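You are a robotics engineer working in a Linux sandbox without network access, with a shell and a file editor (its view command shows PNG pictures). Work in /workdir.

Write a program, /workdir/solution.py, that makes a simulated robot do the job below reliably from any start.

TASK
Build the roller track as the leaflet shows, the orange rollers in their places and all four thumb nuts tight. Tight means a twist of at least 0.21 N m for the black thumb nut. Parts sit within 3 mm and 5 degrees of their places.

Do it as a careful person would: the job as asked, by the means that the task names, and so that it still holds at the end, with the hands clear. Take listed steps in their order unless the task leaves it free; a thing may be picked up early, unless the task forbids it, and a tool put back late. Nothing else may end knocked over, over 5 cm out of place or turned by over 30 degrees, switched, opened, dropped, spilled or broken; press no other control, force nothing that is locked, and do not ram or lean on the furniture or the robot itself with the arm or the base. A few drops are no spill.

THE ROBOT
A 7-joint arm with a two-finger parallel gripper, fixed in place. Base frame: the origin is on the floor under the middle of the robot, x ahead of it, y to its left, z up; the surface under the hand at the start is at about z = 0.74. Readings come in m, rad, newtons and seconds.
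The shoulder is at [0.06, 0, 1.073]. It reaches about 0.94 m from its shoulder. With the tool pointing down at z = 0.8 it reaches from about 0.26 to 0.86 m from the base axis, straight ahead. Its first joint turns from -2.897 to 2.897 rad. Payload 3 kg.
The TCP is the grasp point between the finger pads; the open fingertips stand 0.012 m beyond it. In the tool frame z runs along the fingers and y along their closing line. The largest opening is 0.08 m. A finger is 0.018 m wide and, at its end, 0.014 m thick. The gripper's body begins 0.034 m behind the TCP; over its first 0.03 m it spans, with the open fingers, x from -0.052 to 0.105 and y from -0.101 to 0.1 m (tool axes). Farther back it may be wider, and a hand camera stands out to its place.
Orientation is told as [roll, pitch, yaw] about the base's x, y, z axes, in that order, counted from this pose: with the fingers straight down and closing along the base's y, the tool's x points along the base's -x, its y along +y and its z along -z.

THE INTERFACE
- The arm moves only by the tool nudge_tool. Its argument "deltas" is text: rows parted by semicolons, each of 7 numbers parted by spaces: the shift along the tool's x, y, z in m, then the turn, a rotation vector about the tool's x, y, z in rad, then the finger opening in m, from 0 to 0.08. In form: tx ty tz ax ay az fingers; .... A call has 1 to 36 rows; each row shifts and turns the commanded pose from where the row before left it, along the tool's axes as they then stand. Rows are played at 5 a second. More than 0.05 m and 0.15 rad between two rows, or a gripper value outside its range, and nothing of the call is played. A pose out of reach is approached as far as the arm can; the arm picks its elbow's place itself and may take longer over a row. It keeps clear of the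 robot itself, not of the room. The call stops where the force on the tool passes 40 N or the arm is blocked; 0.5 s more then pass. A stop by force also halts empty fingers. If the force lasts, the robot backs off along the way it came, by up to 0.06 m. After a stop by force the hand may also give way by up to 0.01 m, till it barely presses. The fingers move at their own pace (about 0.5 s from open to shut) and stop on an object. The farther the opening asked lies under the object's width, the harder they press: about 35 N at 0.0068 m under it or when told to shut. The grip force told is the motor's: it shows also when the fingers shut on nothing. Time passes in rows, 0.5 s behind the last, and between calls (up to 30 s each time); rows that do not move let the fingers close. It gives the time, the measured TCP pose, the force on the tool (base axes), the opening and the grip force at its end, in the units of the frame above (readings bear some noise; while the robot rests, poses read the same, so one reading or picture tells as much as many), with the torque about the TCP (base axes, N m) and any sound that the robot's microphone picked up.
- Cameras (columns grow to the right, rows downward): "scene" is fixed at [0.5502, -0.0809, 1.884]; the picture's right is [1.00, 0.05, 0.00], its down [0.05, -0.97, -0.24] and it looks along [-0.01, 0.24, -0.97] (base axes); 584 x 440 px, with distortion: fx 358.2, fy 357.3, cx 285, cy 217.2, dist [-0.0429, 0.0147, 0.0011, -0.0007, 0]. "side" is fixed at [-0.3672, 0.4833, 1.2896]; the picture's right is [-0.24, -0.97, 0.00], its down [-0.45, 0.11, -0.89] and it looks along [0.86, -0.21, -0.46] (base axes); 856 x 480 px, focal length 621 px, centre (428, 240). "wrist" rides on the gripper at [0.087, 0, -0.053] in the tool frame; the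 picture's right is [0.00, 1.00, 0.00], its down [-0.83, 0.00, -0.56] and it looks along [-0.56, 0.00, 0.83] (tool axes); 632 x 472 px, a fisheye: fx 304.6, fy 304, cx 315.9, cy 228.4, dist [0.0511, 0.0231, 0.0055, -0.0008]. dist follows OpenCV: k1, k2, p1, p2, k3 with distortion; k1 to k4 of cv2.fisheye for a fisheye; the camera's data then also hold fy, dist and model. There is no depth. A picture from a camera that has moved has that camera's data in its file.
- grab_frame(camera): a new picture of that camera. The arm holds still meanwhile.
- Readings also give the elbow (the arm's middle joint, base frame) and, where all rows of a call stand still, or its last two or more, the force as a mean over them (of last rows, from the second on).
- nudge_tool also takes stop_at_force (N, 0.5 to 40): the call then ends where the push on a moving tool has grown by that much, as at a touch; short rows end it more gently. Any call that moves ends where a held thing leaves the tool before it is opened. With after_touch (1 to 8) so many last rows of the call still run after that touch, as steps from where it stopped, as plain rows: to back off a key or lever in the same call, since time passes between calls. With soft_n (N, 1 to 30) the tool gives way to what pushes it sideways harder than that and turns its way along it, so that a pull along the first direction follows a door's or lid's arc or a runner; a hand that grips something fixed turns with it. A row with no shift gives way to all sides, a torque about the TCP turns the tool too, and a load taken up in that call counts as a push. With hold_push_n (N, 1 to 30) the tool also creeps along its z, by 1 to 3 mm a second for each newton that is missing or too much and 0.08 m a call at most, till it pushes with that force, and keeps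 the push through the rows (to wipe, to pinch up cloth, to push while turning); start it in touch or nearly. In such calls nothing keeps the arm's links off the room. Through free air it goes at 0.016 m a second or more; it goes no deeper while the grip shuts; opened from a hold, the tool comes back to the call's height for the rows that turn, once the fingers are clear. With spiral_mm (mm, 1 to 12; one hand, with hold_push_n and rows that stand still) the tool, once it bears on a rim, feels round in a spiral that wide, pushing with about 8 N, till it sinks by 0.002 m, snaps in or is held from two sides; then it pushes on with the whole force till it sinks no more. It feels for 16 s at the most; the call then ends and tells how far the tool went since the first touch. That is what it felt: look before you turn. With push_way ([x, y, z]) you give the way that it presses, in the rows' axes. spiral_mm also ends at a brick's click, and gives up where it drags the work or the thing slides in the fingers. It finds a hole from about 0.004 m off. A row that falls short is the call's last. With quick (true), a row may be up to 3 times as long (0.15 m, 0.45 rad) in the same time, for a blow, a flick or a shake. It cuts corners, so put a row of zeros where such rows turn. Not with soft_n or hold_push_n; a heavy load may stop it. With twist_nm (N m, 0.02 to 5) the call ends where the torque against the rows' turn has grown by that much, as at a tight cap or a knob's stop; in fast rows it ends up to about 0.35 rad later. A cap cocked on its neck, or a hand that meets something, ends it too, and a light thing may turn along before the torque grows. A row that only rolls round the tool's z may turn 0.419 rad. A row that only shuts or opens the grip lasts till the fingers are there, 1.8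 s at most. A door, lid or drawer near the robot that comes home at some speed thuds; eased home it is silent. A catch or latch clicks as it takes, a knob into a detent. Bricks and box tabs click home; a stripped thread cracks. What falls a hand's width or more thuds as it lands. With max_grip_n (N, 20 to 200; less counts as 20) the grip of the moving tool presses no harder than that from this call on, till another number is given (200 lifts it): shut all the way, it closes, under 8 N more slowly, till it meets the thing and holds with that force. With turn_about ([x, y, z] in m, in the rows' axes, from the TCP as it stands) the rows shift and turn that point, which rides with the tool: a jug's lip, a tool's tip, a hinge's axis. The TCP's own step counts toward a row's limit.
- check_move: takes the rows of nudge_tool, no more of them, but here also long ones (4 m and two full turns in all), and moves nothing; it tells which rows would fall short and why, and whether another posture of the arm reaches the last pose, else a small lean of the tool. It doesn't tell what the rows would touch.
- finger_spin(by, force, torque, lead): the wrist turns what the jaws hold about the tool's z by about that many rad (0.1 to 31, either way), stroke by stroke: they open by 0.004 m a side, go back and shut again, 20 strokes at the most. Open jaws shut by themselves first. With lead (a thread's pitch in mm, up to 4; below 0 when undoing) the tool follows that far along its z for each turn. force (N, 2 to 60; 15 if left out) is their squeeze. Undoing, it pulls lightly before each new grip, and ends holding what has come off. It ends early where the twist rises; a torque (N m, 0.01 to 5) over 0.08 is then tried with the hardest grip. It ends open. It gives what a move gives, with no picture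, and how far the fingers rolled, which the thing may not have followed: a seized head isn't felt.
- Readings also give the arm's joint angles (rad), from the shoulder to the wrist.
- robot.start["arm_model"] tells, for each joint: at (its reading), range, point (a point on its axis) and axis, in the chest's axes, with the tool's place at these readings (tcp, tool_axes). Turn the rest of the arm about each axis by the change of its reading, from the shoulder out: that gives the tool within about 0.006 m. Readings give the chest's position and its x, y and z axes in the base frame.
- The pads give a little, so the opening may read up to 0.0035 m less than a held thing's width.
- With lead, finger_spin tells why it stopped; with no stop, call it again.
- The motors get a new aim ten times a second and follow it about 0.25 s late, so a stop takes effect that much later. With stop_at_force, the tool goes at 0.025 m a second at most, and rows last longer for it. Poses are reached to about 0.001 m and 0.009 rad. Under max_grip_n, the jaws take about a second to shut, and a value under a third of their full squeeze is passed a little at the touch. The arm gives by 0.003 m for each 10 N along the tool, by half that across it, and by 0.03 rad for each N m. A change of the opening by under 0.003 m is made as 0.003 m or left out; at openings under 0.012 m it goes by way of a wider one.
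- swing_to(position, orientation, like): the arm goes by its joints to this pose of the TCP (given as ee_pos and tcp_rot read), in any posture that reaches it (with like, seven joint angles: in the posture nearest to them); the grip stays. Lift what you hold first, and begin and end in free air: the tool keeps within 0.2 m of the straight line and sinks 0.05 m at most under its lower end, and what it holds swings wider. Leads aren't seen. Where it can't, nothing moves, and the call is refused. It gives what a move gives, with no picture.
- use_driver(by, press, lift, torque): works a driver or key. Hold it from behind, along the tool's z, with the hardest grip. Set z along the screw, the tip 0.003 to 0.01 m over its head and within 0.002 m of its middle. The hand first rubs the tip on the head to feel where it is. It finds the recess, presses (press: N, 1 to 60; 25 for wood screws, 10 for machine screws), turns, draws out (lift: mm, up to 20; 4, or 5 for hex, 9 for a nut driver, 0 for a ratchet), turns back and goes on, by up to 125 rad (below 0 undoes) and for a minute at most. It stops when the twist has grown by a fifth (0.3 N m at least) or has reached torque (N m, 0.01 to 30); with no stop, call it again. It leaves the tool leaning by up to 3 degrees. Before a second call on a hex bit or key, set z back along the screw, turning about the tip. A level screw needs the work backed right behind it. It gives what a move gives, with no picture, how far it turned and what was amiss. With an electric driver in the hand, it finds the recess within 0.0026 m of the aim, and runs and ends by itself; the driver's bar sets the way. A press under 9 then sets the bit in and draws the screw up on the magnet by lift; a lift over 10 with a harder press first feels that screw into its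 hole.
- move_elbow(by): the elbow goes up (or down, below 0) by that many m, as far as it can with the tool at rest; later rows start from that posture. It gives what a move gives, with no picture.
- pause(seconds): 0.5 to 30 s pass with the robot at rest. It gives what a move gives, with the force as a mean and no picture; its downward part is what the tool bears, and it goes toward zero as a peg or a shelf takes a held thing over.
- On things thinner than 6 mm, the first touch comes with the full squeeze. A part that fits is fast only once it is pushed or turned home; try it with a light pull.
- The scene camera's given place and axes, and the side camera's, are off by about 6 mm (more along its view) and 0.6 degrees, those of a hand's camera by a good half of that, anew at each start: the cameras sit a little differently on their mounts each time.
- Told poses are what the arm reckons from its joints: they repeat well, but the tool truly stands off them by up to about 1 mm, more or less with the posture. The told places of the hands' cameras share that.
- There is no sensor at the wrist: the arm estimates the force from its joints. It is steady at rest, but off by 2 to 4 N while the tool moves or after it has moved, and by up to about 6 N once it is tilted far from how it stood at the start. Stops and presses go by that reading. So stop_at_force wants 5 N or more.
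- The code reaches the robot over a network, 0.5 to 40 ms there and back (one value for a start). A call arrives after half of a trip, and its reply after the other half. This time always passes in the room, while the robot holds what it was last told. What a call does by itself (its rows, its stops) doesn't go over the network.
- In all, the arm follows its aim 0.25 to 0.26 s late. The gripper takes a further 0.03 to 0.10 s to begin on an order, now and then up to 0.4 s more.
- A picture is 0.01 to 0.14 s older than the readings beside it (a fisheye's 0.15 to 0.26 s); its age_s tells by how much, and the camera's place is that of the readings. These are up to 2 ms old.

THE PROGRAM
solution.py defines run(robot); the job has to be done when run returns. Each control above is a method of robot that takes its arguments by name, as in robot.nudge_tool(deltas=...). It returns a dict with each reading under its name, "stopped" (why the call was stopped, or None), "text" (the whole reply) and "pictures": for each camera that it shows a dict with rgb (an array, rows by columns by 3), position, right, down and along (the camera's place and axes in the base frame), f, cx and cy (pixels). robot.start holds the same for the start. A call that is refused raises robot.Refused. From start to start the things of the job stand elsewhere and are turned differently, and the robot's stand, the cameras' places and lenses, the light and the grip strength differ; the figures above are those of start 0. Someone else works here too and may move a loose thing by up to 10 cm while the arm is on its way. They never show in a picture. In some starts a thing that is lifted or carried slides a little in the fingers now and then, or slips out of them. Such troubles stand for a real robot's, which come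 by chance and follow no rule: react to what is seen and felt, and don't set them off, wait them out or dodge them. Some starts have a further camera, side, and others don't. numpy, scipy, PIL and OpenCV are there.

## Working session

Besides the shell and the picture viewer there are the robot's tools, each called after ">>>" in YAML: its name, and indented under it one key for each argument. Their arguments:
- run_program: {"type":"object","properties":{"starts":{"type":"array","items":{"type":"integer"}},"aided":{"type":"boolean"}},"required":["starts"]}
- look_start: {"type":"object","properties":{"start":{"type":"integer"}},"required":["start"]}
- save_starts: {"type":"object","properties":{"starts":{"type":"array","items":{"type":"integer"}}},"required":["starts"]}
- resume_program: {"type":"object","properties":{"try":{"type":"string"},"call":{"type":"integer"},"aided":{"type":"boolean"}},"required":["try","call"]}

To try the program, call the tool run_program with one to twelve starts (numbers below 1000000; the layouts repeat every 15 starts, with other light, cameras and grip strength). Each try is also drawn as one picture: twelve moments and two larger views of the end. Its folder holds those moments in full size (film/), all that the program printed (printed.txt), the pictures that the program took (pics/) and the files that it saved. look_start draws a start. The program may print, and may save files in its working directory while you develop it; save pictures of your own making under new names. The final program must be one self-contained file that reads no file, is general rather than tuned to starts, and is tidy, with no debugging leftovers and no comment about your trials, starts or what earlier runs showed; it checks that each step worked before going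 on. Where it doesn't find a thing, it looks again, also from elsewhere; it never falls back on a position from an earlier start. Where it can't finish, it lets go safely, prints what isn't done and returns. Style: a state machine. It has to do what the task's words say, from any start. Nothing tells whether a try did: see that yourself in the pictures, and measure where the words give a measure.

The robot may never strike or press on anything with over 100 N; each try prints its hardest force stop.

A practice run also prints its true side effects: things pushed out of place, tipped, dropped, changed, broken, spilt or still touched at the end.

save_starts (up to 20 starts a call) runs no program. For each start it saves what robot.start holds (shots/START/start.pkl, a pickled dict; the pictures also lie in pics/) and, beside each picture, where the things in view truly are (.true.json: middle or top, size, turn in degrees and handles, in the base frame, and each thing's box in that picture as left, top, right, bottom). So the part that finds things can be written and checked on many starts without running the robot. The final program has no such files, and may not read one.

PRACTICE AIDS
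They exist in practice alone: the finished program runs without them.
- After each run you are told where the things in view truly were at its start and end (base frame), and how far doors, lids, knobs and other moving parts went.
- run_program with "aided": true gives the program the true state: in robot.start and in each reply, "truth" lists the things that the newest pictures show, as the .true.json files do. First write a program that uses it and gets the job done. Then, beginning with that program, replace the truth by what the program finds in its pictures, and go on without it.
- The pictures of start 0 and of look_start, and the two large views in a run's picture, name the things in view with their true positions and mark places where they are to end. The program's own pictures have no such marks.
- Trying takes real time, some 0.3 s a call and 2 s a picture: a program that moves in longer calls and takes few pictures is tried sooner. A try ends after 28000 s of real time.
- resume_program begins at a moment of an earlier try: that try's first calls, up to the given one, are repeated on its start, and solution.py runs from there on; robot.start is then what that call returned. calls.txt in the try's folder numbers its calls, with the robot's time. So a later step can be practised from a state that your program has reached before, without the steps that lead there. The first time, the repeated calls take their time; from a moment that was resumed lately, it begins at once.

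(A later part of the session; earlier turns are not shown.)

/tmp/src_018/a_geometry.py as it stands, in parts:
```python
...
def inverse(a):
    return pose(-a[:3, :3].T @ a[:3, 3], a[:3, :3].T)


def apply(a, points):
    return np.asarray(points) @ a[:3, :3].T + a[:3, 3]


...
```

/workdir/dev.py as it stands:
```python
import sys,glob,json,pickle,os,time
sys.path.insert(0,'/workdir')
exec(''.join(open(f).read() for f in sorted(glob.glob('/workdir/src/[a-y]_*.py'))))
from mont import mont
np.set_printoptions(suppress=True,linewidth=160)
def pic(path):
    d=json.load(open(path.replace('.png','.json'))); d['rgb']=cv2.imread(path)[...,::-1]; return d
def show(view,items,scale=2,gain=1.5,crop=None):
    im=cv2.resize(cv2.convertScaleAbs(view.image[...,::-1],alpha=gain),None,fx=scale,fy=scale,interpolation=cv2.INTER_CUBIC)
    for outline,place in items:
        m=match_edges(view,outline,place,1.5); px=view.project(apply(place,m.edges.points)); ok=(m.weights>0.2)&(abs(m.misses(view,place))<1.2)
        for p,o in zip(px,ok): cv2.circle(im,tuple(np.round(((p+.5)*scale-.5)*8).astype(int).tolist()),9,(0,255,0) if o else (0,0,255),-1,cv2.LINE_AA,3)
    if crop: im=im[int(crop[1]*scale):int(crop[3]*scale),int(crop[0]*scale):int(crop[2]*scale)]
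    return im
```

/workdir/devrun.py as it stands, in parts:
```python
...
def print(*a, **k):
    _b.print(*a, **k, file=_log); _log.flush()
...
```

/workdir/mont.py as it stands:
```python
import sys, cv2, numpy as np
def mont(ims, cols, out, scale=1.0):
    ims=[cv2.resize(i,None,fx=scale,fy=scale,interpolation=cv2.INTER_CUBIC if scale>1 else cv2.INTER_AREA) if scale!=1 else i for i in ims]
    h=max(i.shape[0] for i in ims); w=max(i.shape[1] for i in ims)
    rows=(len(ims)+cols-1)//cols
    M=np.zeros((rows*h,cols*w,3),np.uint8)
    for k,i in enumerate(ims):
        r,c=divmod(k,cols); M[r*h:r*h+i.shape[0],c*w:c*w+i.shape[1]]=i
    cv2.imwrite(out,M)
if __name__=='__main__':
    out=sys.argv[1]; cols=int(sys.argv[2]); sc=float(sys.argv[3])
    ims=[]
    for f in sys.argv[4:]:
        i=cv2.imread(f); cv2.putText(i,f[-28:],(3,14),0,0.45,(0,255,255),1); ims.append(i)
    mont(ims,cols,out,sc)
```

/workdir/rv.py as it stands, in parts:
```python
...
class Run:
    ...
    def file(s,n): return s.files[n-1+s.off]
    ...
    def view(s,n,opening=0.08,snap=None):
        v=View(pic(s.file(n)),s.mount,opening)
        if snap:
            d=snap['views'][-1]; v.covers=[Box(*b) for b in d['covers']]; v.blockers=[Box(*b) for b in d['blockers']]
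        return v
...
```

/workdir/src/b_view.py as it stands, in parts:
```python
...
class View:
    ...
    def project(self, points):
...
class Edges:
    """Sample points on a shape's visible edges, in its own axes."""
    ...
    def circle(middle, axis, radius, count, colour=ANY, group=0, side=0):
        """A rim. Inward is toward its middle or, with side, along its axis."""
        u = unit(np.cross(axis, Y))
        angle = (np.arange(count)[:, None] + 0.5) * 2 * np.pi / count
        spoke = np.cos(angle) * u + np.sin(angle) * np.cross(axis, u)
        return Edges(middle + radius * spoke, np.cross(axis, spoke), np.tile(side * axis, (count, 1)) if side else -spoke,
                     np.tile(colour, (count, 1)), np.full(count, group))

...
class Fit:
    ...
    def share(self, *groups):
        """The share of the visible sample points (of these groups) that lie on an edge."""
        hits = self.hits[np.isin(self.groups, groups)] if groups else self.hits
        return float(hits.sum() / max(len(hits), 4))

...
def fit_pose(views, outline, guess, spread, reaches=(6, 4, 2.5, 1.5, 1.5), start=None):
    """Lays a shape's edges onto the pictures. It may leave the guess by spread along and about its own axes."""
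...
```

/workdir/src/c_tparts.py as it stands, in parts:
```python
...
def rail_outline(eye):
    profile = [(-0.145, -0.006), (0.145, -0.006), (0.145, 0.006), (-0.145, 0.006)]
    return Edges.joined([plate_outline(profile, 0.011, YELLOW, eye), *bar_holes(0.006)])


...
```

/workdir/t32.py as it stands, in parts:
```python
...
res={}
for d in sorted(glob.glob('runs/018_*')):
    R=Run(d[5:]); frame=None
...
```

View /workdir/v/rv.png

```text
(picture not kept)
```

```bash
cd /workdir && cat src/b_view.py src/c_tparts.py
```

```text
# ------------------------------------------------------------------ pictures and edge fitting

BLUE = (-1.0, 0.0, 1.0)
YELLOW = (0.0, 1.0, -1.6)
RED = (1.0, -2.0, 0.0)
BRIGHT = (0.5, 0.5, 0.5)
DARK = (-0.8, -0.7, -0.4)
BLUE_BLACK = (-2.2, 0.0, 1.4)
ANY = (0.0, 0.0, 0.0)


def sample(image, pixels):
    """An image's values at a table of pixels."""
    if pixels.size == 0:
        return np.zeros(pixels.shape[:2] + image.shape[2:])
    return cv2.remap(image, np.ascontiguousarray(pixels, np.float32), None, cv2.INTER_LINEAR)


def contrast(inner, outer, colour, light):
    """How clearly the two sides of edges differ in the way that their colours ask for, at this brightness."""
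    drop = inner - outer
    return np.where(colour.any(-1), (drop * colour).sum(-1), np.linalg.norm(drop, axis=-1)) / np.sqrt(light + 20)


class View:
    """A picture with its camera. For the wrist camera, mount is its true pose within its told pose."""

    def __init__(self, picture, mount=np.eye(4), opening=None):
        axes = np.array([picture["right"], picture["down"], picture["along"]], float).T
        self.told = pose(picture["position"], Rotation.from_matrix(axes).as_matrix())
        self.pose = self.told @ mount
        self.focal = np.array([picture["f"], picture.get("fy", picture["f"])], float)
        self.centre = np.array([picture["cx"], picture["cy"]], float)
        self.dist = np.array(picture.get("dist", np.zeros(5)), float)
        self.fisheye = picture.get("model") == "fisheye"
        self.image = cv2.GaussianBlur(np.asarray(picture["rgb"], np.float32), (0, 0), 0.7)
        self.tool = None if opening is None else self.told @ inverse(CAMERA_IN_HAND)
        self.covers = []      # boxes whose whole part of the picture is left out
        self.blockers = []    # boxes that hide what lies behind them
        if opening is not None:
            self.covers = [box.grown(0.0008).at(self.tool) for box in finger_boxes(opening)]
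            self.covers.append(PALM.at(self.tool))

    @property
    def eye(self):
        return self.pose[:3, 3]

    @cached_property
    def clear(self):
        """For each pixel, whether it shows the room rather than the hand."""
        mask = self.holds(np.dstack(np.meshgrid(*map(np.arange, self.image.shape[1::-1])))).astype(np.float32)
        for box in self.covers:
            for corners in self.project(box.pieces(0.03)):
                cv2.fillConvexPoly(mask, cv2.convexHull(corners.astype(np.int32)), 0)
        return mask

    def moved(self, new_pose):
        other = copy.copy(self)
        other.pose = new_pose
        other.__dict__.pop("clear", None)
        return other

    def without(self, boxes):
        """The view, less the parts of its picture that show the boxes."""
        other = self.moved(self.pose)
        other.covers = [*self.covers, *boxes]
        return other

    def behind(self, boxes):
        """The view, less whatever the boxes hide."""
        other = copy.copy(self)
        other.blockers = [*self.blockers, *boxes]
        return other

    def project(self, points):
        x, y, z = np.moveaxis(apply(inverse(self.pose), points), -1, 0)
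        k = self.dist
        if self.fisheye:
            radius = np.hypot(x, y) + 1e-12
            angle = np.minimum(np.arctan2(radius, z), 1.5)
            scale = angle * np.polyval([k[3], k[2], k[1], k[0], 1], angle ** 2) / radius
            a, b = x * scale, y * scale
        else:
            z = np.maximum(z, 0.6 * np.hypot(x, y) + 1e-6)
            a, b = x / z, y / z
            r2 = a * a + b * b
            scale = np.polyval([k[4], k[1], k[0], 1], r2)
            a, b = (a * scale + 2 * k[2] * a * b + k[3] * (r2 + 2 * a * a),
                    b * scale + k[2] * (r2 + 2 * b * b) + 2 * k[3] * a * b)
        return np.stack([a, b], -1) * self.focal + self.centre

    def holds(self, pixels, border=3):
        """Which pixels lie within the picture."""
        size = np.array(self.image.shape[1::-1])
        inside = ((pixels > border) & (pixels < size - 1 - border)).all(-1)
        if self.fisheye:
            inside &= np.linalg.norm(pixels - self.centre, axis=-1) < 1.17 * self.focal[0] - border
        return inside

    def sees(self, points):
        return self.holds(self.project(points)) & ~hidden(self.covers + self.blockers, self.eye, points)

    def colours(self, pixels):
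        return sample(self.image, pixels)


@dataclass
class Edges:
    """Sample points on a shape's visible edges, in its own axes."""
    points: np.ndarray
    along: np.ndarray
    inward: np.ndarray
    colour: np.ndarray   # the mix of red, green and blue that is stronger on the inward side, or ANY
    group: np.ndarray

    @staticmethod
    def line(a, b, inward, count, colour=ANY, group=0):
        a, b = np.array(a, float), np.array(b, float)
        share = (np.arange(count)[:, None] + 0.7) / (count + 0.4)
        return Edges(a + share * (b - a), np.tile(unit(b - a), (count, 1)), np.tile(inward, (count, 1)),
                     np.tile(colour, (count, 1)), np.full(count, group))

    @staticmethod
    def circle(middle, axis, radius, count, colour=ANY, group=0, side=0):
        """A rim. Inward is toward its middle or, with side, along its axis."""
        u = unit(np.cross(axis, Y))
        angle = (np.arange(count)[:, None] + 0.5) * 2 * np.pi / count
        spoke = np.cos(angle) * u + np.sin(angle) * np.cross(axis, u)
        return Edges(middle + radius * spoke, np.cross(axis, spoke), np.tile(side * axis, (count, 1)) if side else -spoke,
                     np.tile(colour, (count, 1)), np.full(count, group))

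    @staticmethod
    def flanks(eye, axis, ends, radius, count, colour=ANY, group=0):
        """The two outlines of a cylinder about an axis through the origin."""
        toward = eye - (eye @ axis) * axis
        cosine = min(radius / max(np.linalg.norm(toward), 1e-6), 0.99)
        lines = []
        for sign in (-1, 1):
            spoke = cosine * unit(toward) + sign * np.sqrt(1 - cosine ** 2) * np.cross(axis, unit(toward))
            lines.append(Edges.line(ends[0] * axis + radius * spoke, ends[1] * axis + radius * spoke, -spoke, count,
                                    colour, group))
        return Edges.joined(lines)

    @staticmethod
    def silhouette(eye, surface, count, colour=ANY, group=0):
        """The outline of a stout solid about the origin, from points all over its surface."""
        u = unit(np.cross(eye, [0.1, 0.2, 0.9]))
        v = np.cross(unit(eye), u)
        flat = (surface @ u + 1j * surface @ v) / ((eye - surface) @ unit(eye))
        sector = (np.angle(flat) % (2 * np.pi) * count / (2 * np.pi)).astype(int) % count
        order = np.lexsort((abs(flat), sector))
        rim = order[np.r_[np.diff(sector[order]) > 0, True]]
        way = np.roll(flat[rim], -1) - np.roll(flat[rim], 1)
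        along = unit(way.real[:, None] * u + way.imag[:, None] * v)
        return Edges(surface[rim], along, np.cross(unit(eye), along), np.tile(colour, (len(rim), 1)),
                     np.full(len(rim), group))

    @staticmethod
    def joined(parts):
        return Edges(*[np.concatenate(values) for values in zip(*[vars(part).values() for part in parts])])

    def at(self, carrier):
        axes = carrier[:3, :3].T
        return Edges(apply(carrier, self.points), self.along @ axes, self.inward @ axes, self.colour, self.group)

    def only(self, keep):
        return Edges(*[values[keep] for values in vars(self).values()])

    def outward(self, eye):
        """Directions across the edges and across the sight lines, pointing off the inward side."""
        across = unit(np.cross(self.points - eye, self.along))
        return across * -np.sign((across * self.inward).sum(1))[:, None]


def edges_in_view(view, outline, place):
    """The edges that the view shows of a shape at this pose, with their pixels and outward normals."""
    eye = apply(inverse(place), view.eye)
    edges = outline(eye)
    outward = edges.outward(eye)
    margin = outward * np.linalg.norm(edges.points - eye, axis=1)[:, None] * 2 / view.focal[0]
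    keep = view.sees(apply(place, edges.points + margin)) & view.sees(apply(place, edges.points - margin))
    edges, outward = edges.only(keep), outward[keep]
    pixels = view.project(apply(place, edges.points))
    normals = unit(view.project(apply(place, edges.points + 1e-4 * edges.along)) - pixels)[:, ::-1] * [1, -1]
    normals *= np.sign(((view.project(apply(place, edges.points + 1e-4 * outward)) - pixels) * normals).sum(1))[:, None]
    return edges, pixels, normals


def edge_strength(view, edges, pixels, normals, reach):
    """How much like its edge the picture looks across each sample point: offsets in pixels, and strengths."""
    offsets = np.arange(-reach - 1, reach + 1.01, 0.5)
    spots = pixels[:, None] + offsets[None, :, None] * normals[:, None]
    sideways = normals[:, None, ::-1] * [1, -1]
    profile = sum(view.colours(spots + k * sideways) for k in (-1, 0, 1)) / 3
    strength = contrast(profile[:, :-4], profile[:, 4:], edges.colour[:, None], profile.mean((1, 2))[:, None])
    return offsets[2:-2], strength * view.holds(spots[:, 2:-2], 1)


@dataclass
class Matches:
    edges: Edges
    pixels: np.ndarray
    normals: np.ndarray
    weights: np.ndarray

    def misses(self, view, place):
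        return ((view.project(apply(place, self.edges.points)) - self.pixels) * self.normals).sum(1)


def match_edges(view, outline, place, reach):
    """For each visible sample point, the best edge in the picture within reach pixels of it."""
    edges, pixels, normals = edges_in_view(view, outline, place)
    offsets, strength = edge_strength(view, edges, pixels, normals, reach + 0.5)
    left, middle, right = strength[:, :-2], strength[:, 1:-1], strength[:, 2:]
    peaks = np.where((middle >= left) & (middle > right), middle, 0)
    best = np.argmax(peaks * np.exp(-0.5 * (offsets[1:-1] / reach) ** 2), axis=1)
    a, b, c, height = (values[np.arange(len(best)), best] for values in (left, middle, right, peaks))
    found = offsets[1:-1][best] + np.clip(0.25 * (a - c) / np.minimum(a - 2 * b + c, -1e-9), -0.5, 0.5)
    return Matches(edges, pixels + found[:, None] * normals, normals, np.clip(height - 0.4, 0, 1))


def solve(misses, weights, start, spread, noise):
    """Robust least squares. misses(x) are in pixels, and x is held to zero with these standard deviations."""
    x = start.copy()
    now = misses(x)
    slopes = np.stack([(misses(x + 1e-5 * step) - now) / 1e-5 for step in np.eye(len(x))], 1)
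    for _ in range(6):
        rest = now + slopes @ (x - start)
        trust = weights / (1 + (rest / noise) ** 2) ** 2
        normal = slopes.T @ (slopes * trust[:, None]) + np.diag(1 / spread ** 2)
        x -= np.linalg.solve(normal, slopes.T @ (trust * rest) + x / spread ** 2)
    return x, np.sqrt(np.diag(np.linalg.inv(normal)))


@dataclass
class Fit:
    pose: np.ndarray
    doubt: np.ndarray    # standard deviations of its shifts and turns
    hits: np.ndarray     # for each sample point, how well an edge lies on it
    groups: np.ndarray

    def share(self, *groups):
        """The share of the visible sample points (of these groups) that lie on an edge."""
        hits = self.hits[np.isin(self.groups, groups)] if groups else self.hits
        return float(hits.sum() / max(len(hits), 4))

    def quality(self):
        """Like the share of all points, but small groups count for more."""
        return (self.share() + float(np.mean([self.share(group) for group in np.unique(self.groups)] or 0))) / 2


def fit_pose(views, outline, guess, spread, reaches=(6, 4, 2.5, 1.5, 1.5), start=None):
    """Lays a shape's edges onto the pictures. It may leave the guess by spread along and about its own axes."""
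    x = np.zeros(6) if start is None else np.array(start, float)
    spread = np.maximum(spread, 1e-6)
    for reach in reaches:
        matches = [match_edges(view, outline, changed(guess, x), reach) for view in views]
        weights = np.concatenate([m.weights for m in matches])

        def misses(step):
            return np.concatenate([m.misses(view, changed(guess, step)) for m, view in zip(matches, views)])

        x, doubt = solve(misses, weights, x, spread, 0.6 * reach)
    hits = np.minimum(2 * weights, 1) * (abs(misses(x)) < 1.2)
    return Fit(changed(guess, x), doubt, hits, np.concatenate([m.edges.group for m in matches]))


def edges_met(view, outline, guess, steps, margin):
    """For each of many small changes of a pose (rows of steps), how many edges it meets, group by group."""
    eye = apply(inverse(changed(guess, steps.mean(0))), view.eye)
    edges = outline(eye)
    across = edges.outward(eye) * (margin + np.linalg.norm(edges.points - eye, axis=1)[:, None] / view.focal[0])
    turns = Rotation.from_rotvec(-steps[:, 3:]).as_matrix()
    inner, outer = (view.project(apply(guess, points @ turns + steps[:, None, :3]))
                    for points in (edges.points - across, edges.points + across))
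    sides = view.colours(inner), view.colours(outer)
    met = np.tanh(np.maximum(contrast(*sides, edges.colour, sum(sides).mean(-1) / 2), 0) / 4)
    seen = sample(view.clear, inner) * sample(view.clear, outer)
    groups = [seen * (edges.group == group) for group in np.unique(edges.group)]
    return sum((met * among).sum(1) / np.sqrt(among.sum(1) + 4) for among in groups)


def search_pose(views, outline, guess, steps, margin=0.0007):
    """The change of a pose, among the rows of steps, that meets the most edges."""
    scores = [sum(edges_met(view, outline, guess, some, margin) for view in views) for some in np.array_split(steps, 7)]
    return steps[np.concatenate(scores).argmax()]


def step_grid(**ranges):
    """Rows of pose changes, such as x=(limit, step), for the shifts x, y, z and the turns roll, pitch, yaw."""
    axes = []
    for name in ("x", "y", "z", "roll", "pitch", "yaw"):
        limit, step = ranges.get(name, (0, 1))
        axes.append(np.arange(-round(limit / step), round(limit / step) + 1) * step)
    return np.stack(np.meshgrid(*axes, indexing="ij"), -1).reshape(-1, 6)


# ------------------------------------------------------------------ the loose parts
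# A part's origin lies in its middle. Long parts run along their x; spacers and nuts stand along their z.

SIDES, ENDS, HOLES = range(3)
HOLE_X = 0.110


def roller_outline(eye):
    """The tube's flanks, and the lines where it meets its black caps."""
    parts = [Edges.flanks(eye, X, (-0.084, 0.084), 0.014, 40, ANY, SIDES)]
    for s in (-1, 1):
        rim = Edges.circle(s * 0.085 * X, X, 0.014, 32, BRIGHT, ENDS, -s)
        parts.append(rim.only((rim.points * [0, 1, 1] * unit(eye - rim.points)).sum(1) > 0.003))
    return Edges.joined(parts)


def plate_outline(profile, half_width, colour, eye):
    """The outline of a plate of one colour. Its profile is convex, and runs from x on toward z."""
    corners = np.insert(np.array(profile, float), 1, 0, axis=1)
    runs = np.roll(corners, -1, 0) - corners
    normals = unit(np.cross(Y, runs))
    facing = ((eye - corners) * normals).sum(1) > 0
    lines = []
    for k, (corner, run) in enumerate(zip(corners, runs)):
        if facing[k] != facing[k - 1]:
            lines.append(Edges.line(corner - 0.8 * half_width * Y, corner + 0.8 * half_width * Y,
                                    -normals[k] - normals[k - 1], 8, colour, ENDS))
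        for side in (-Y, Y):
            if facing[k] != (eye @ side > half_width):
                start = corner + half_width * side
                lines.append(Edges.line(start, start + run, -normals[k] - side, int(np.linalg.norm(run) * 140) + 1,
                                        colour, SIDES if abs(run[0]) > 0.1 else ENDS))
    return Edges.joined(lines)


def bar_holes(height):
    return [Edges.circle(np.array([s * HOLE_X, 0, height]), Z, 0.0049, 16, DARK, HOLES) for s in (-1, 1)]


def keeper_outline(eye):
    top = [(-0.145, 0.0029), (0.145, 0.0029), (0.145, 0.003), (-0.145, 0.003)]
    return Edges.joined([plate_outline(top, 0.011, ANY, eye), *bar_holes(0.003)])


def rail_outline(eye):
    profile = [(-0.145, -0.006), (0.145, -0.006), (0.145, 0.006), (-0.145, 0.006)]
    return Edges.joined([plate_outline(profile, 0.011, YELLOW, eye), *bar_holes(0.006)])


def stop_outline(eye, radius=0.009):
    arc = [(0.114 - radius * (1 - np.cos(a)), 0.0375 - radius * (1 - np.sin(a))) for a in np.linspace(0, np.pi / 2, 5)]
    return plate_outline([(-0.114, -0.0375), (0.114, -0.0375), *arc, *[(-x, z) for x, z in arc[::-1]]], 0.004, RED, eye)


def spacer_outline(eye):
    up = 1 if eye[2] > 0 else -1
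    end = Z * up * 0.011
    rim = Edges.circle(end, Z, 0.009, 24, ANY, ENDS)
    foot = Edges.circle(-end, Z, 0.009, 24, ANY, ENDS)
    foot.inward = np.tile(Z * up, (24, 1))
    facing = (foot.points[:, :2] * (eye - foot.points)[:, :2]).sum(1) > 0.002 * np.linalg.norm(eye)
    parts = [rim.only(~facing), foot.only(facing)]
    if abs(eye[2]) - 0.011 > 0.25 * np.linalg.norm(eye):
        parts.append(Edges.circle(end, Z, 0.0048, 16, DARK, HOLES))
    else:
        parts[0] = rim.only(facing if abs(eye[2]) < 0.011 else ~facing)
    if np.hypot(*eye[:2]) > 0.25 * abs(eye[2]):
        parts.append(Edges.flanks(eye, Z, (-0.010, 0.010), 0.009, int(10 * np.hypot(*unit(eye)[:2])), ANY, SIDES))
    return Edges.joined(parts)


def nut_surface(top=0.009, low=-0.0017, base=0.01305, lobe=0.00187, fillet=0.0024):
    angle = np.arange(192) * 2 * np.pi / 192
    spokes = np.stack([np.cos(angle), np.sin(angle), 0 * angle], 1)
    radius = base + lobe * abs(np.cos(4 * angle))[:, None]
    rings = [spokes * (radius - fillet * (1 - np.cos(a))) + Z * (top - fillet * (1 - np.sin(a))) for a in np.linspace(0, 1.5, 5)]
    rings += [spokes * radius + Z * z for z in np.linspace(low, top - fillet, 8)[:-1]]
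    return np.concatenate(rings)


NUT_SURFACE = nut_surface()


def nut_outline(eye):
    parts = [Edges.silhouette(eye, NUT_SURFACE, 48, BLUE_BLACK, SIDES)]
    if eye[2] - 0.009 > 0.2 * np.linalg.norm(eye):
        parts.append(Edges.circle(Z * 0.009, Z, 0.0042, 16, (-1.5, -1.5, -1.5), HOLES))
    return Edges.joined(parts)


def leaflet_outline(eye):
    """The leaflet's origin lies in the middle of its bottom edge."""
    return Edges.joined([Edges.line((-0.21, 0, 0), (0.21, 0, 0), Z, 40, BRIGHT, SIDES),
                         *[Edges.line((s * 0.21, 0, 0), (s * 0.21, 0, 0.2), -s * X, 20, BRIGHT, ENDS) for s in (-1, 1)]])


def board_outline(eye):
    return plate_outline([(-0.182, 0.0039), (0.182, 0.0039), (0.182, 0.004), (-0.182, 0.004)], 0.022, BRIGHT, eye)
```

```bash
cd /workdir && cat rv.py; cat t23.py | head -30
```

```text
from dev import *
KN={k.name:k for k in (GREY_ROLLER,ORANGE_ROLLER,END_STOP,KEEPER,RAIL,SPACER,NUT,BOARD)}
class Run:
    def __init__(s,name):
        s.dir='/workdir/runs/'+name; s.snaps=pickle.load(open(s.dir+'/snaps.pkl','rb'))
        s.files=sorted(glob.glob(s.dir+'/pics/*wrist.png'),key=lambda f:int(os.path.basename(f).split('_')[0])); s.mount=next((x['mount'] for x in s.snaps if x['fn']=='survey'),np.eye(4))
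        s.off=1 if os.path.basename(s.files[0]).startswith('000') else 0
    def file(s,n): return s.files[n-1+s.off]
    def at(s,n,fn=None): return [x for x in s.snaps if x['pic']==n and (fn is None or x['fn']==fn)]
    def view(s,n,opening=0.08,snap=None):
        v=View(pic(s.file(n)),s.mount,opening)
        if snap:
            d=snap['views'][-1]; v.covers=[Box(*b) for b in d['covers']]; v.blockers=[Box(*b) for b in d['blockers']]
        return v
    def bench(s,n):
        x=[x for x in s.snaps if 'bench' in x and x['pic']<=n][-1]; d=x['bench']; b=Bench(d['frame']); seats=[q for st in b.steps for q in st]
        b.filled=[seats[i] for i in d['filled']]; b.loose=[Part(KN[k],p) for k,p in d['loose']]; b.boards=[Part(BOARD,p) for p in d['boards']]
        b.leaflet=d['leaflet'] and Box(*d['leaflet']); b.wood=d['wood'].astype(float); b.shunned=d['shunned']; return b
    def draw(s,n,scale=1,gain=1.5,marks=True):
        xs=[x for x in s.at(n) if 'fit' in x]
        im=cv2.resize(cv2.convertScaleAbs(cv2.imread(s.file(n)),alpha=gain),None,fx=scale,fy=scale,interpolation=cv2.INTER_CUBIC)
        for x in xs if marks else []:
            v=s.view(n,snap=x); o=partial(track_outline,s.bench(n).filled) if x['kind']=='frame' else KN[x['kind']].shape.outline
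            m=match_edges(v,o,x['fit'],1.5); px=v.project(apply(x['fit'],m.edges.points)); ok=(m.weights>0.2)&(abs(m.misses(v,x['fit']))<1.2)
            for p,k in zip(px,ok): cv2.circle(im,tuple(np.round(((p+.5)*scale-.5)*8).astype(int).tolist()),9,(0,255,0) if k else (0,0,255),-1,cv2.LINE_AA,3)
        cv2.putText(im,f'{s.dir[-11:]} {n} '+' '.join(x['fn'][4:]+'%.2f'%x['q'] for x in xs),(60,16),0,0.5,(0,255,255),1); return im
if __name__=='__main__':
    # rv.py cols scale run:pic,pic ...
    ims=[]
    for a in sys.argv[3:]:
        r,ps=a.split(':'); R=Run(r); ims+=[R.draw(abs(int(p)),float(sys.argv[2]),marks=int(p)>0) for p in ps.split(',')]
    mont(ims,int(sys.argv[1]),'v/rv.png')
from rv import *
# in-hand changes and insert retries
for d in sorted(glob.glob('runs/'+sys.argv[1]+'_*')):
    R=Run(d[5:]); out=[]
    for x in R.snaps:
        if x['fn']=='fit_held':
            D=inverse(x['guess'])@x['fit']; t=turn_of(D[:3,:3])/DEG
            if np.linalg.norm(D[:3,3])>.0018 or abs(t[1])>1.3 or not x['ok']:
                first=any(y['fn']=='fit_lying' and y['pic']==x['pic']-1 for y in R.snaps)
                out.append(f"@{x['pic']}{'g' if first else ''} {x['kind'][:4]} q{x['q']:.2f} {np.round(D[:3,3]*1e3,1)} p{t[1]:.1f}")
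    print(d[5:],'; '.join(out))
```

```bash
cd /workdir && cat > t37.py <<'E'
from rv import *
# zoomed crops of the held rail's hole
ims=[]
for d in sorted(glob.glob('runs/019_*'))+sorted(glob.glob('runs/018_*')):
    R=Run(d[5:]); xs=[x for x in R.snaps if x['fn']=='fit_held' and x['kind']=='rail']
    for x in [xs[2],xs[-2]]:
        v=R.view(x['pic'],snap=x); P=x['fit']
        cs=[apply(P,[s*HOLE_X,0,.006]) for s in(-1,1)]; c=min(cs,key=lambda c:np.linalg.norm(c-v.eye)); s=np.sign(apply(inverse(P),c)[0])
        px=v.project(c); im=cv2.imread(R.file(x['pic'])); h=48; sc=2.4
        M=np.array([[sc,0,-(px[0]-h)*sc],[0,sc,-(px[1]-h)*sc]]); im=cv2.convertScaleAbs(cv2.warpAffine(im,M,(int(2*h*sc),)*2,flags=cv2.INTER_CUBIC),alpha=1.5)
        for z,col in((.006,(0,255,0)),(-.006,(255,0,255))):
            for p in v.project(apply(P,Edges.circle(np.array([s*HOLE_X,0,z]),Z,.0049,12).points)):
                cv2.circle(im,tuple(np.round((M@[*p,1])*8).astype(int).tolist()),7,col,-1,cv2.LINE_AA,3)
        cv2.putText(im,f"{d[5:8]}_{d[14:]} {x['pic']}",(2,12),0,.45,(255,255,255),1); ims.append(im)
mont(ims,8,'v/rv.png')
E
python3 t37.py
```

```text
Traceback (most recent call last):
  File "/workdir/t37.py", line 6, in <module>
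    for x in [xs[2],xs[-2]]:
              ~~^^^
IndexError: list index out of range
```

View /workdir/v/rv.png

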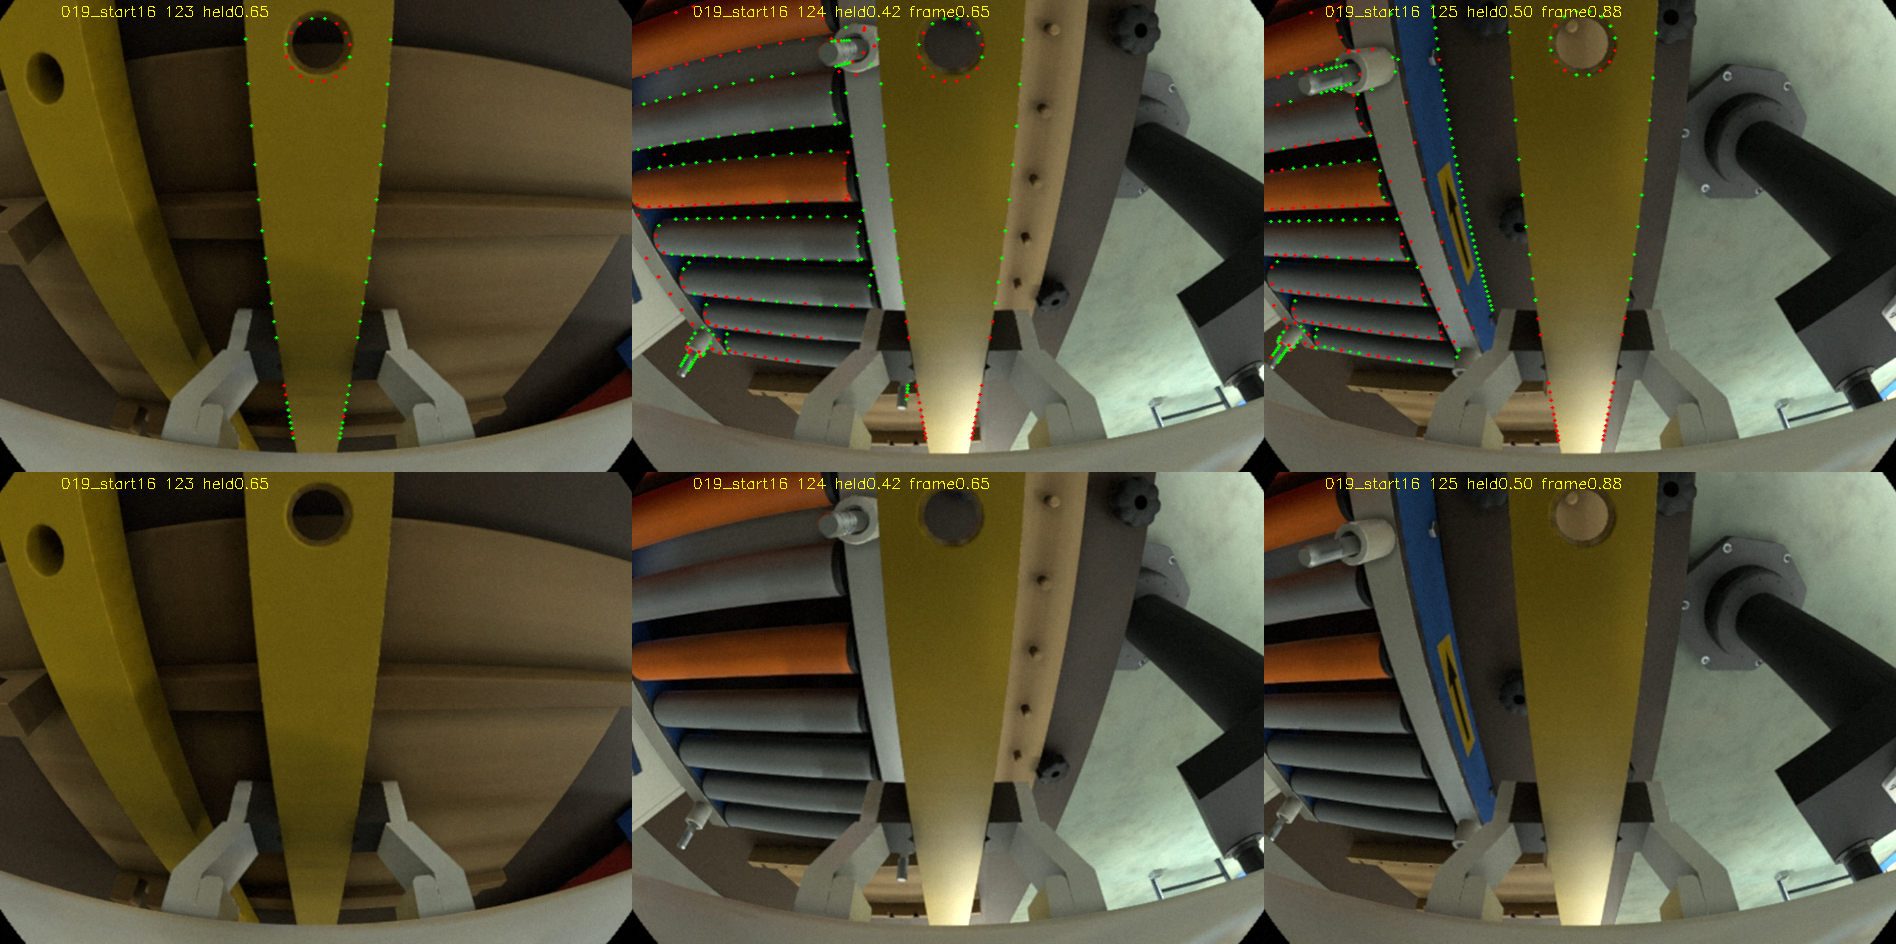

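```bash
cd /workdir && sed -i 's/for x in \[xs\[2\],xs\[-2\]\]:/for x in [xs[2],xs[-2]] if xs else []:/' t37.py && python3 t37.py && echo ok
```

```text
ok
```

View /workdir/v/rv.png

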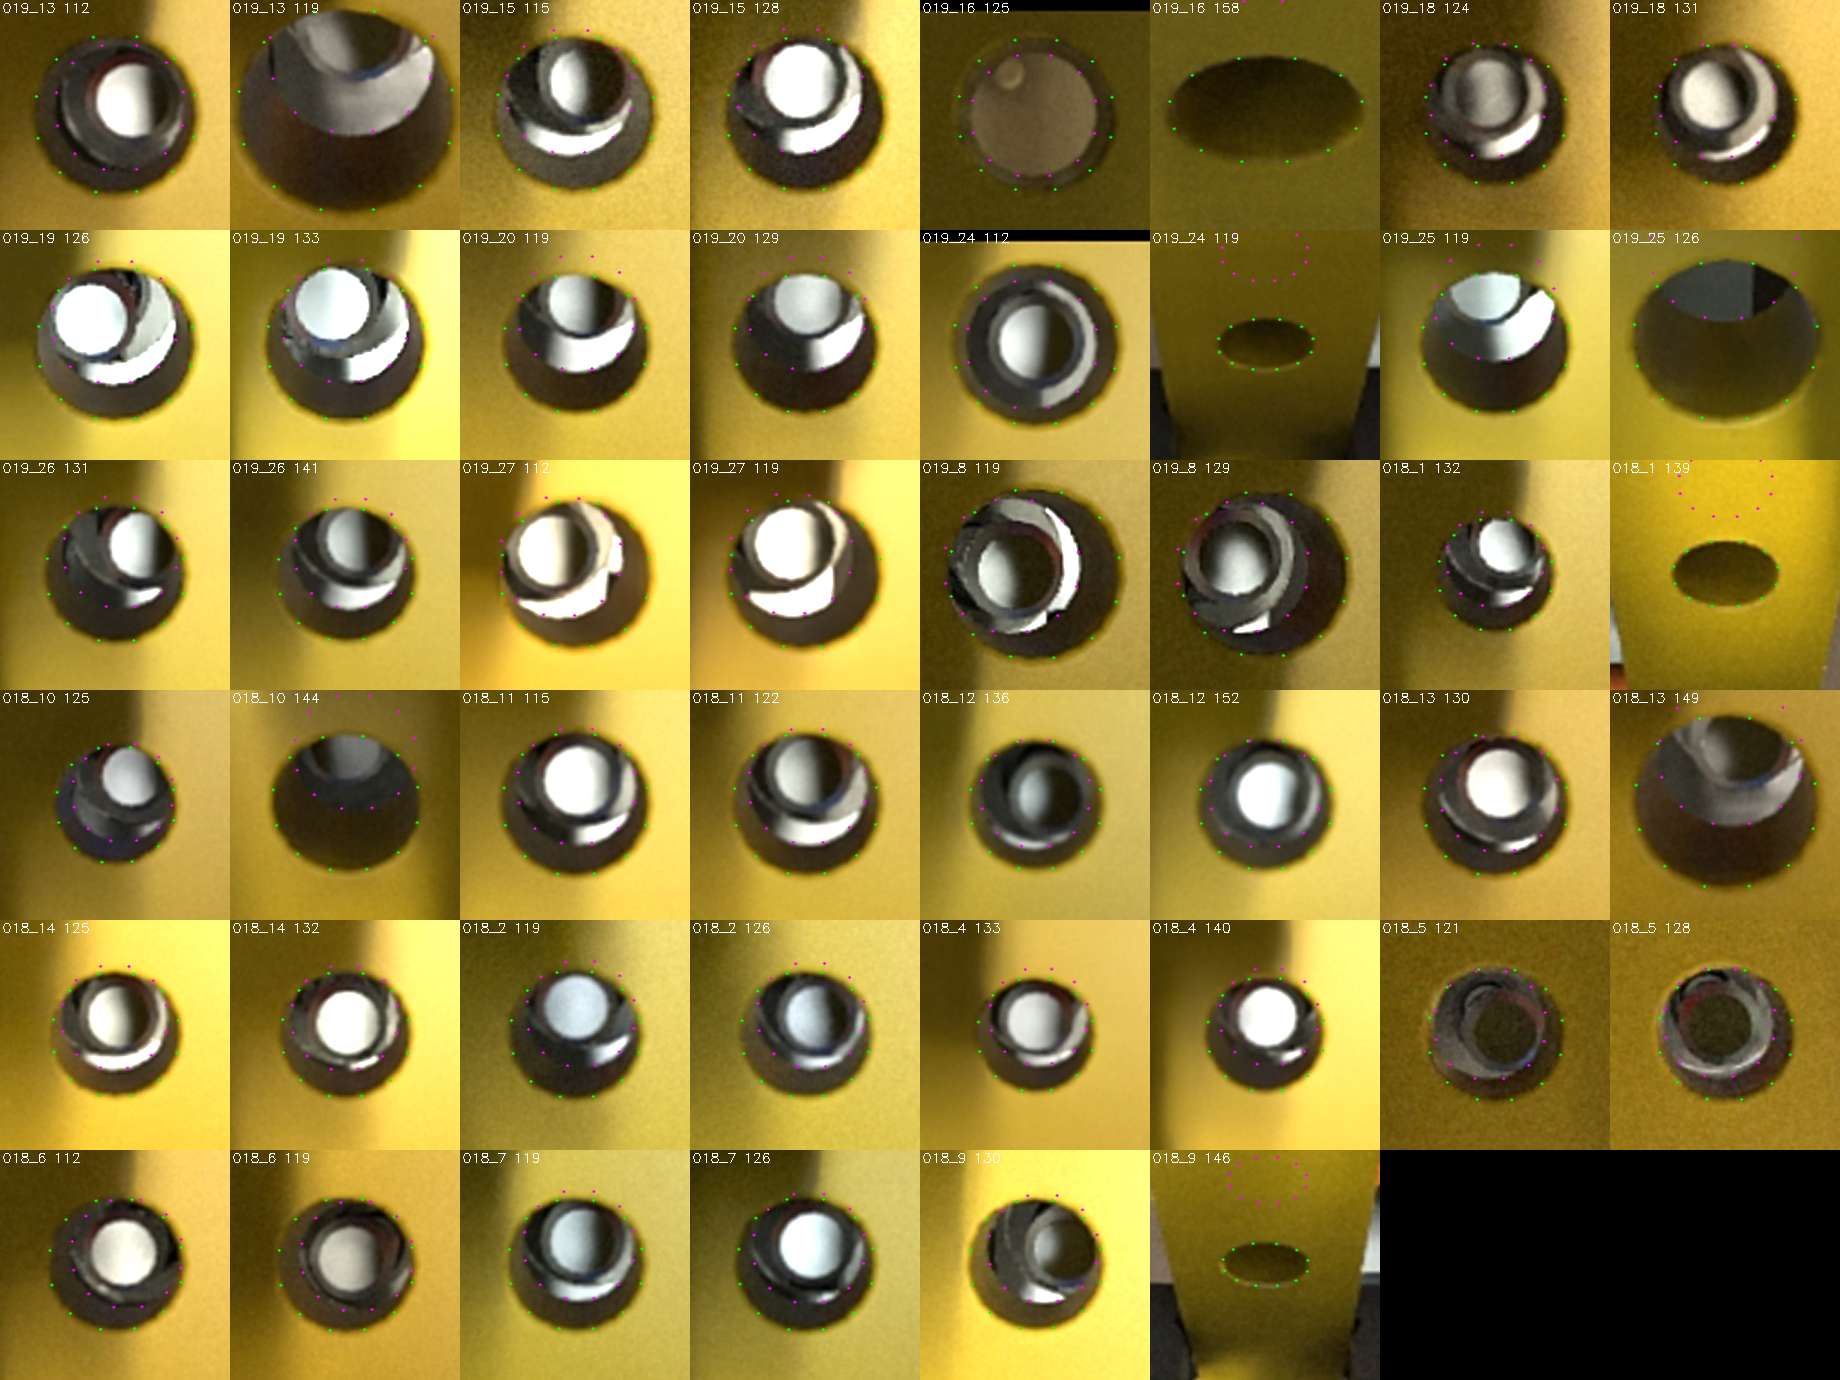

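```bash
cd /workdir && cp -r src /tmp/src_019 && cat dev.py ed.py && cat > t38.py <<'E'
from rv import *
import dev
# quality of held rail fits with another hole colour
def outl(col):
    def f(eye):
        e=rail_outline(eye); e.colour=np.where((e.group==HOLES)[:,None],col,e.colour); return e
    return f
res={}
for d in sorted(glob.glob('runs/019_*')):
    R=Run(d[5:])
    for x in [x for x in R.snaps if x['fn'] in('fit_held','fit_lying','fit_seated') and x['kind']=='rail']:
        v=R.view(x['pic'],snap=x)
        for col in (DARK,(-.5,-1,1.2),(-.7,-1,.8),(-.3,-1,1.5)):
            f=fit_pose([v],outl(col),x['fit'],[.003,.0007,.001,.001,.01,.002]); res.setdefault((x['fn'],col),[]).append(f.share(HOLES))
for k,a in sorted(res.items()): print(k,len(a),np.round(np.percentile(a,[0,5,15,50]),2))
E
python3 t38.py
```

```text
import sys,glob,json,pickle,os,time
sys.path.insert(0,'/workdir')
exec(''.join(open(f).read() for f in sorted(glob.glob('/workdir/src/[a-y]_*.py'))))
from mont import mont
np.set_printoptions(suppress=True,linewidth=160)
def pic(path):
    d=json.load(open(path.replace('.png','.json'))); d['rgb']=cv2.imread(path)[...,::-1]; return d
def show(view,items,scale=2,gain=1.5,crop=None):
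    im=cv2.resize(cv2.convertScaleAbs(view.image[...,::-1],alpha=gain),None,fx=scale,fy=scale,interpolation=cv2.INTER_CUBIC)
    for outline,place in items:
        m=match_edges(view,outline,place,1.5); px=view.project(apply(place,m.edges.points)); ok=(m.weights>0.2)&(abs(m.misses(view,place))<1.2)
        for p,o in zip(px,ok): cv2.circle(im,tuple(np.round(((p+.5)*scale-.5)*8).astype(int).tolist()),9,(0,255,0) if o else (0,0,255),-1,cv2.LINE_AA,3)
    if crop: im=im[int(crop[1]*scale):int(crop[3]*scale),int(crop[0]*scale):int(crop[2]*scale)]
    return im
def sub(f,a,b,n=1):
    s=open(f).read(); assert s.count(a)>=1,(f,a); open(f,'w').write(s.replace(a,b) if n==0 else s.replace(a,b,n))
def cut(f,a,b,new):
    s=open(f).read(); i=s.index(a); j=s.index(b,i+1) if b else len(s); open(f,'w').write(s[:i]+new+s[j:])
('fit_held', (-0.8, -0.7, -0.4)) 118 [0.21 0.49 0.56 0.81]
('fit_held', (-0.7, -1, 0.8)) 118 [0.19 0.44 0.72 0.94]
('fit_held', (-0.5, -1, 1.2)) 118 [0.25 0.44 0.72 0.94]
('fit_held', (-0.3, -1, 1.5)) 118 [0.19 0.35 0.53 0.75]
('fit_lying', (-0.8, -0.7, -0.4)) 23 [0.78 0.79 0.96 1.  ]
('fit_lying', (-0.7, -1, 0.8)) 23 [0.69 0.77 0.95 1.  ]
('fit_lying', (-0.5, -1, 1.2)) 23 [0.69 0.78 0.81 0.94]
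('fit_lying', (-0.3, -1, 1.5)) 23 [0.59 0.6  0.7  0.75]
('fit_seated', (-0.8, -0.7, -0.4)) 22 [0.4  0.44 0.62 0.75]
('fit_seated', (-0.7, -1, 0.8)) 22 [0.41 0.51 0.69 0.75]
('fit_seated', (-0.5, -1, 1.2)) 22 [0.38 0.65 0.69 0.69]
('fit_seated', (-0.3, -1, 1.5)) 22 [0.62 0.62 0.69 0.69]
```

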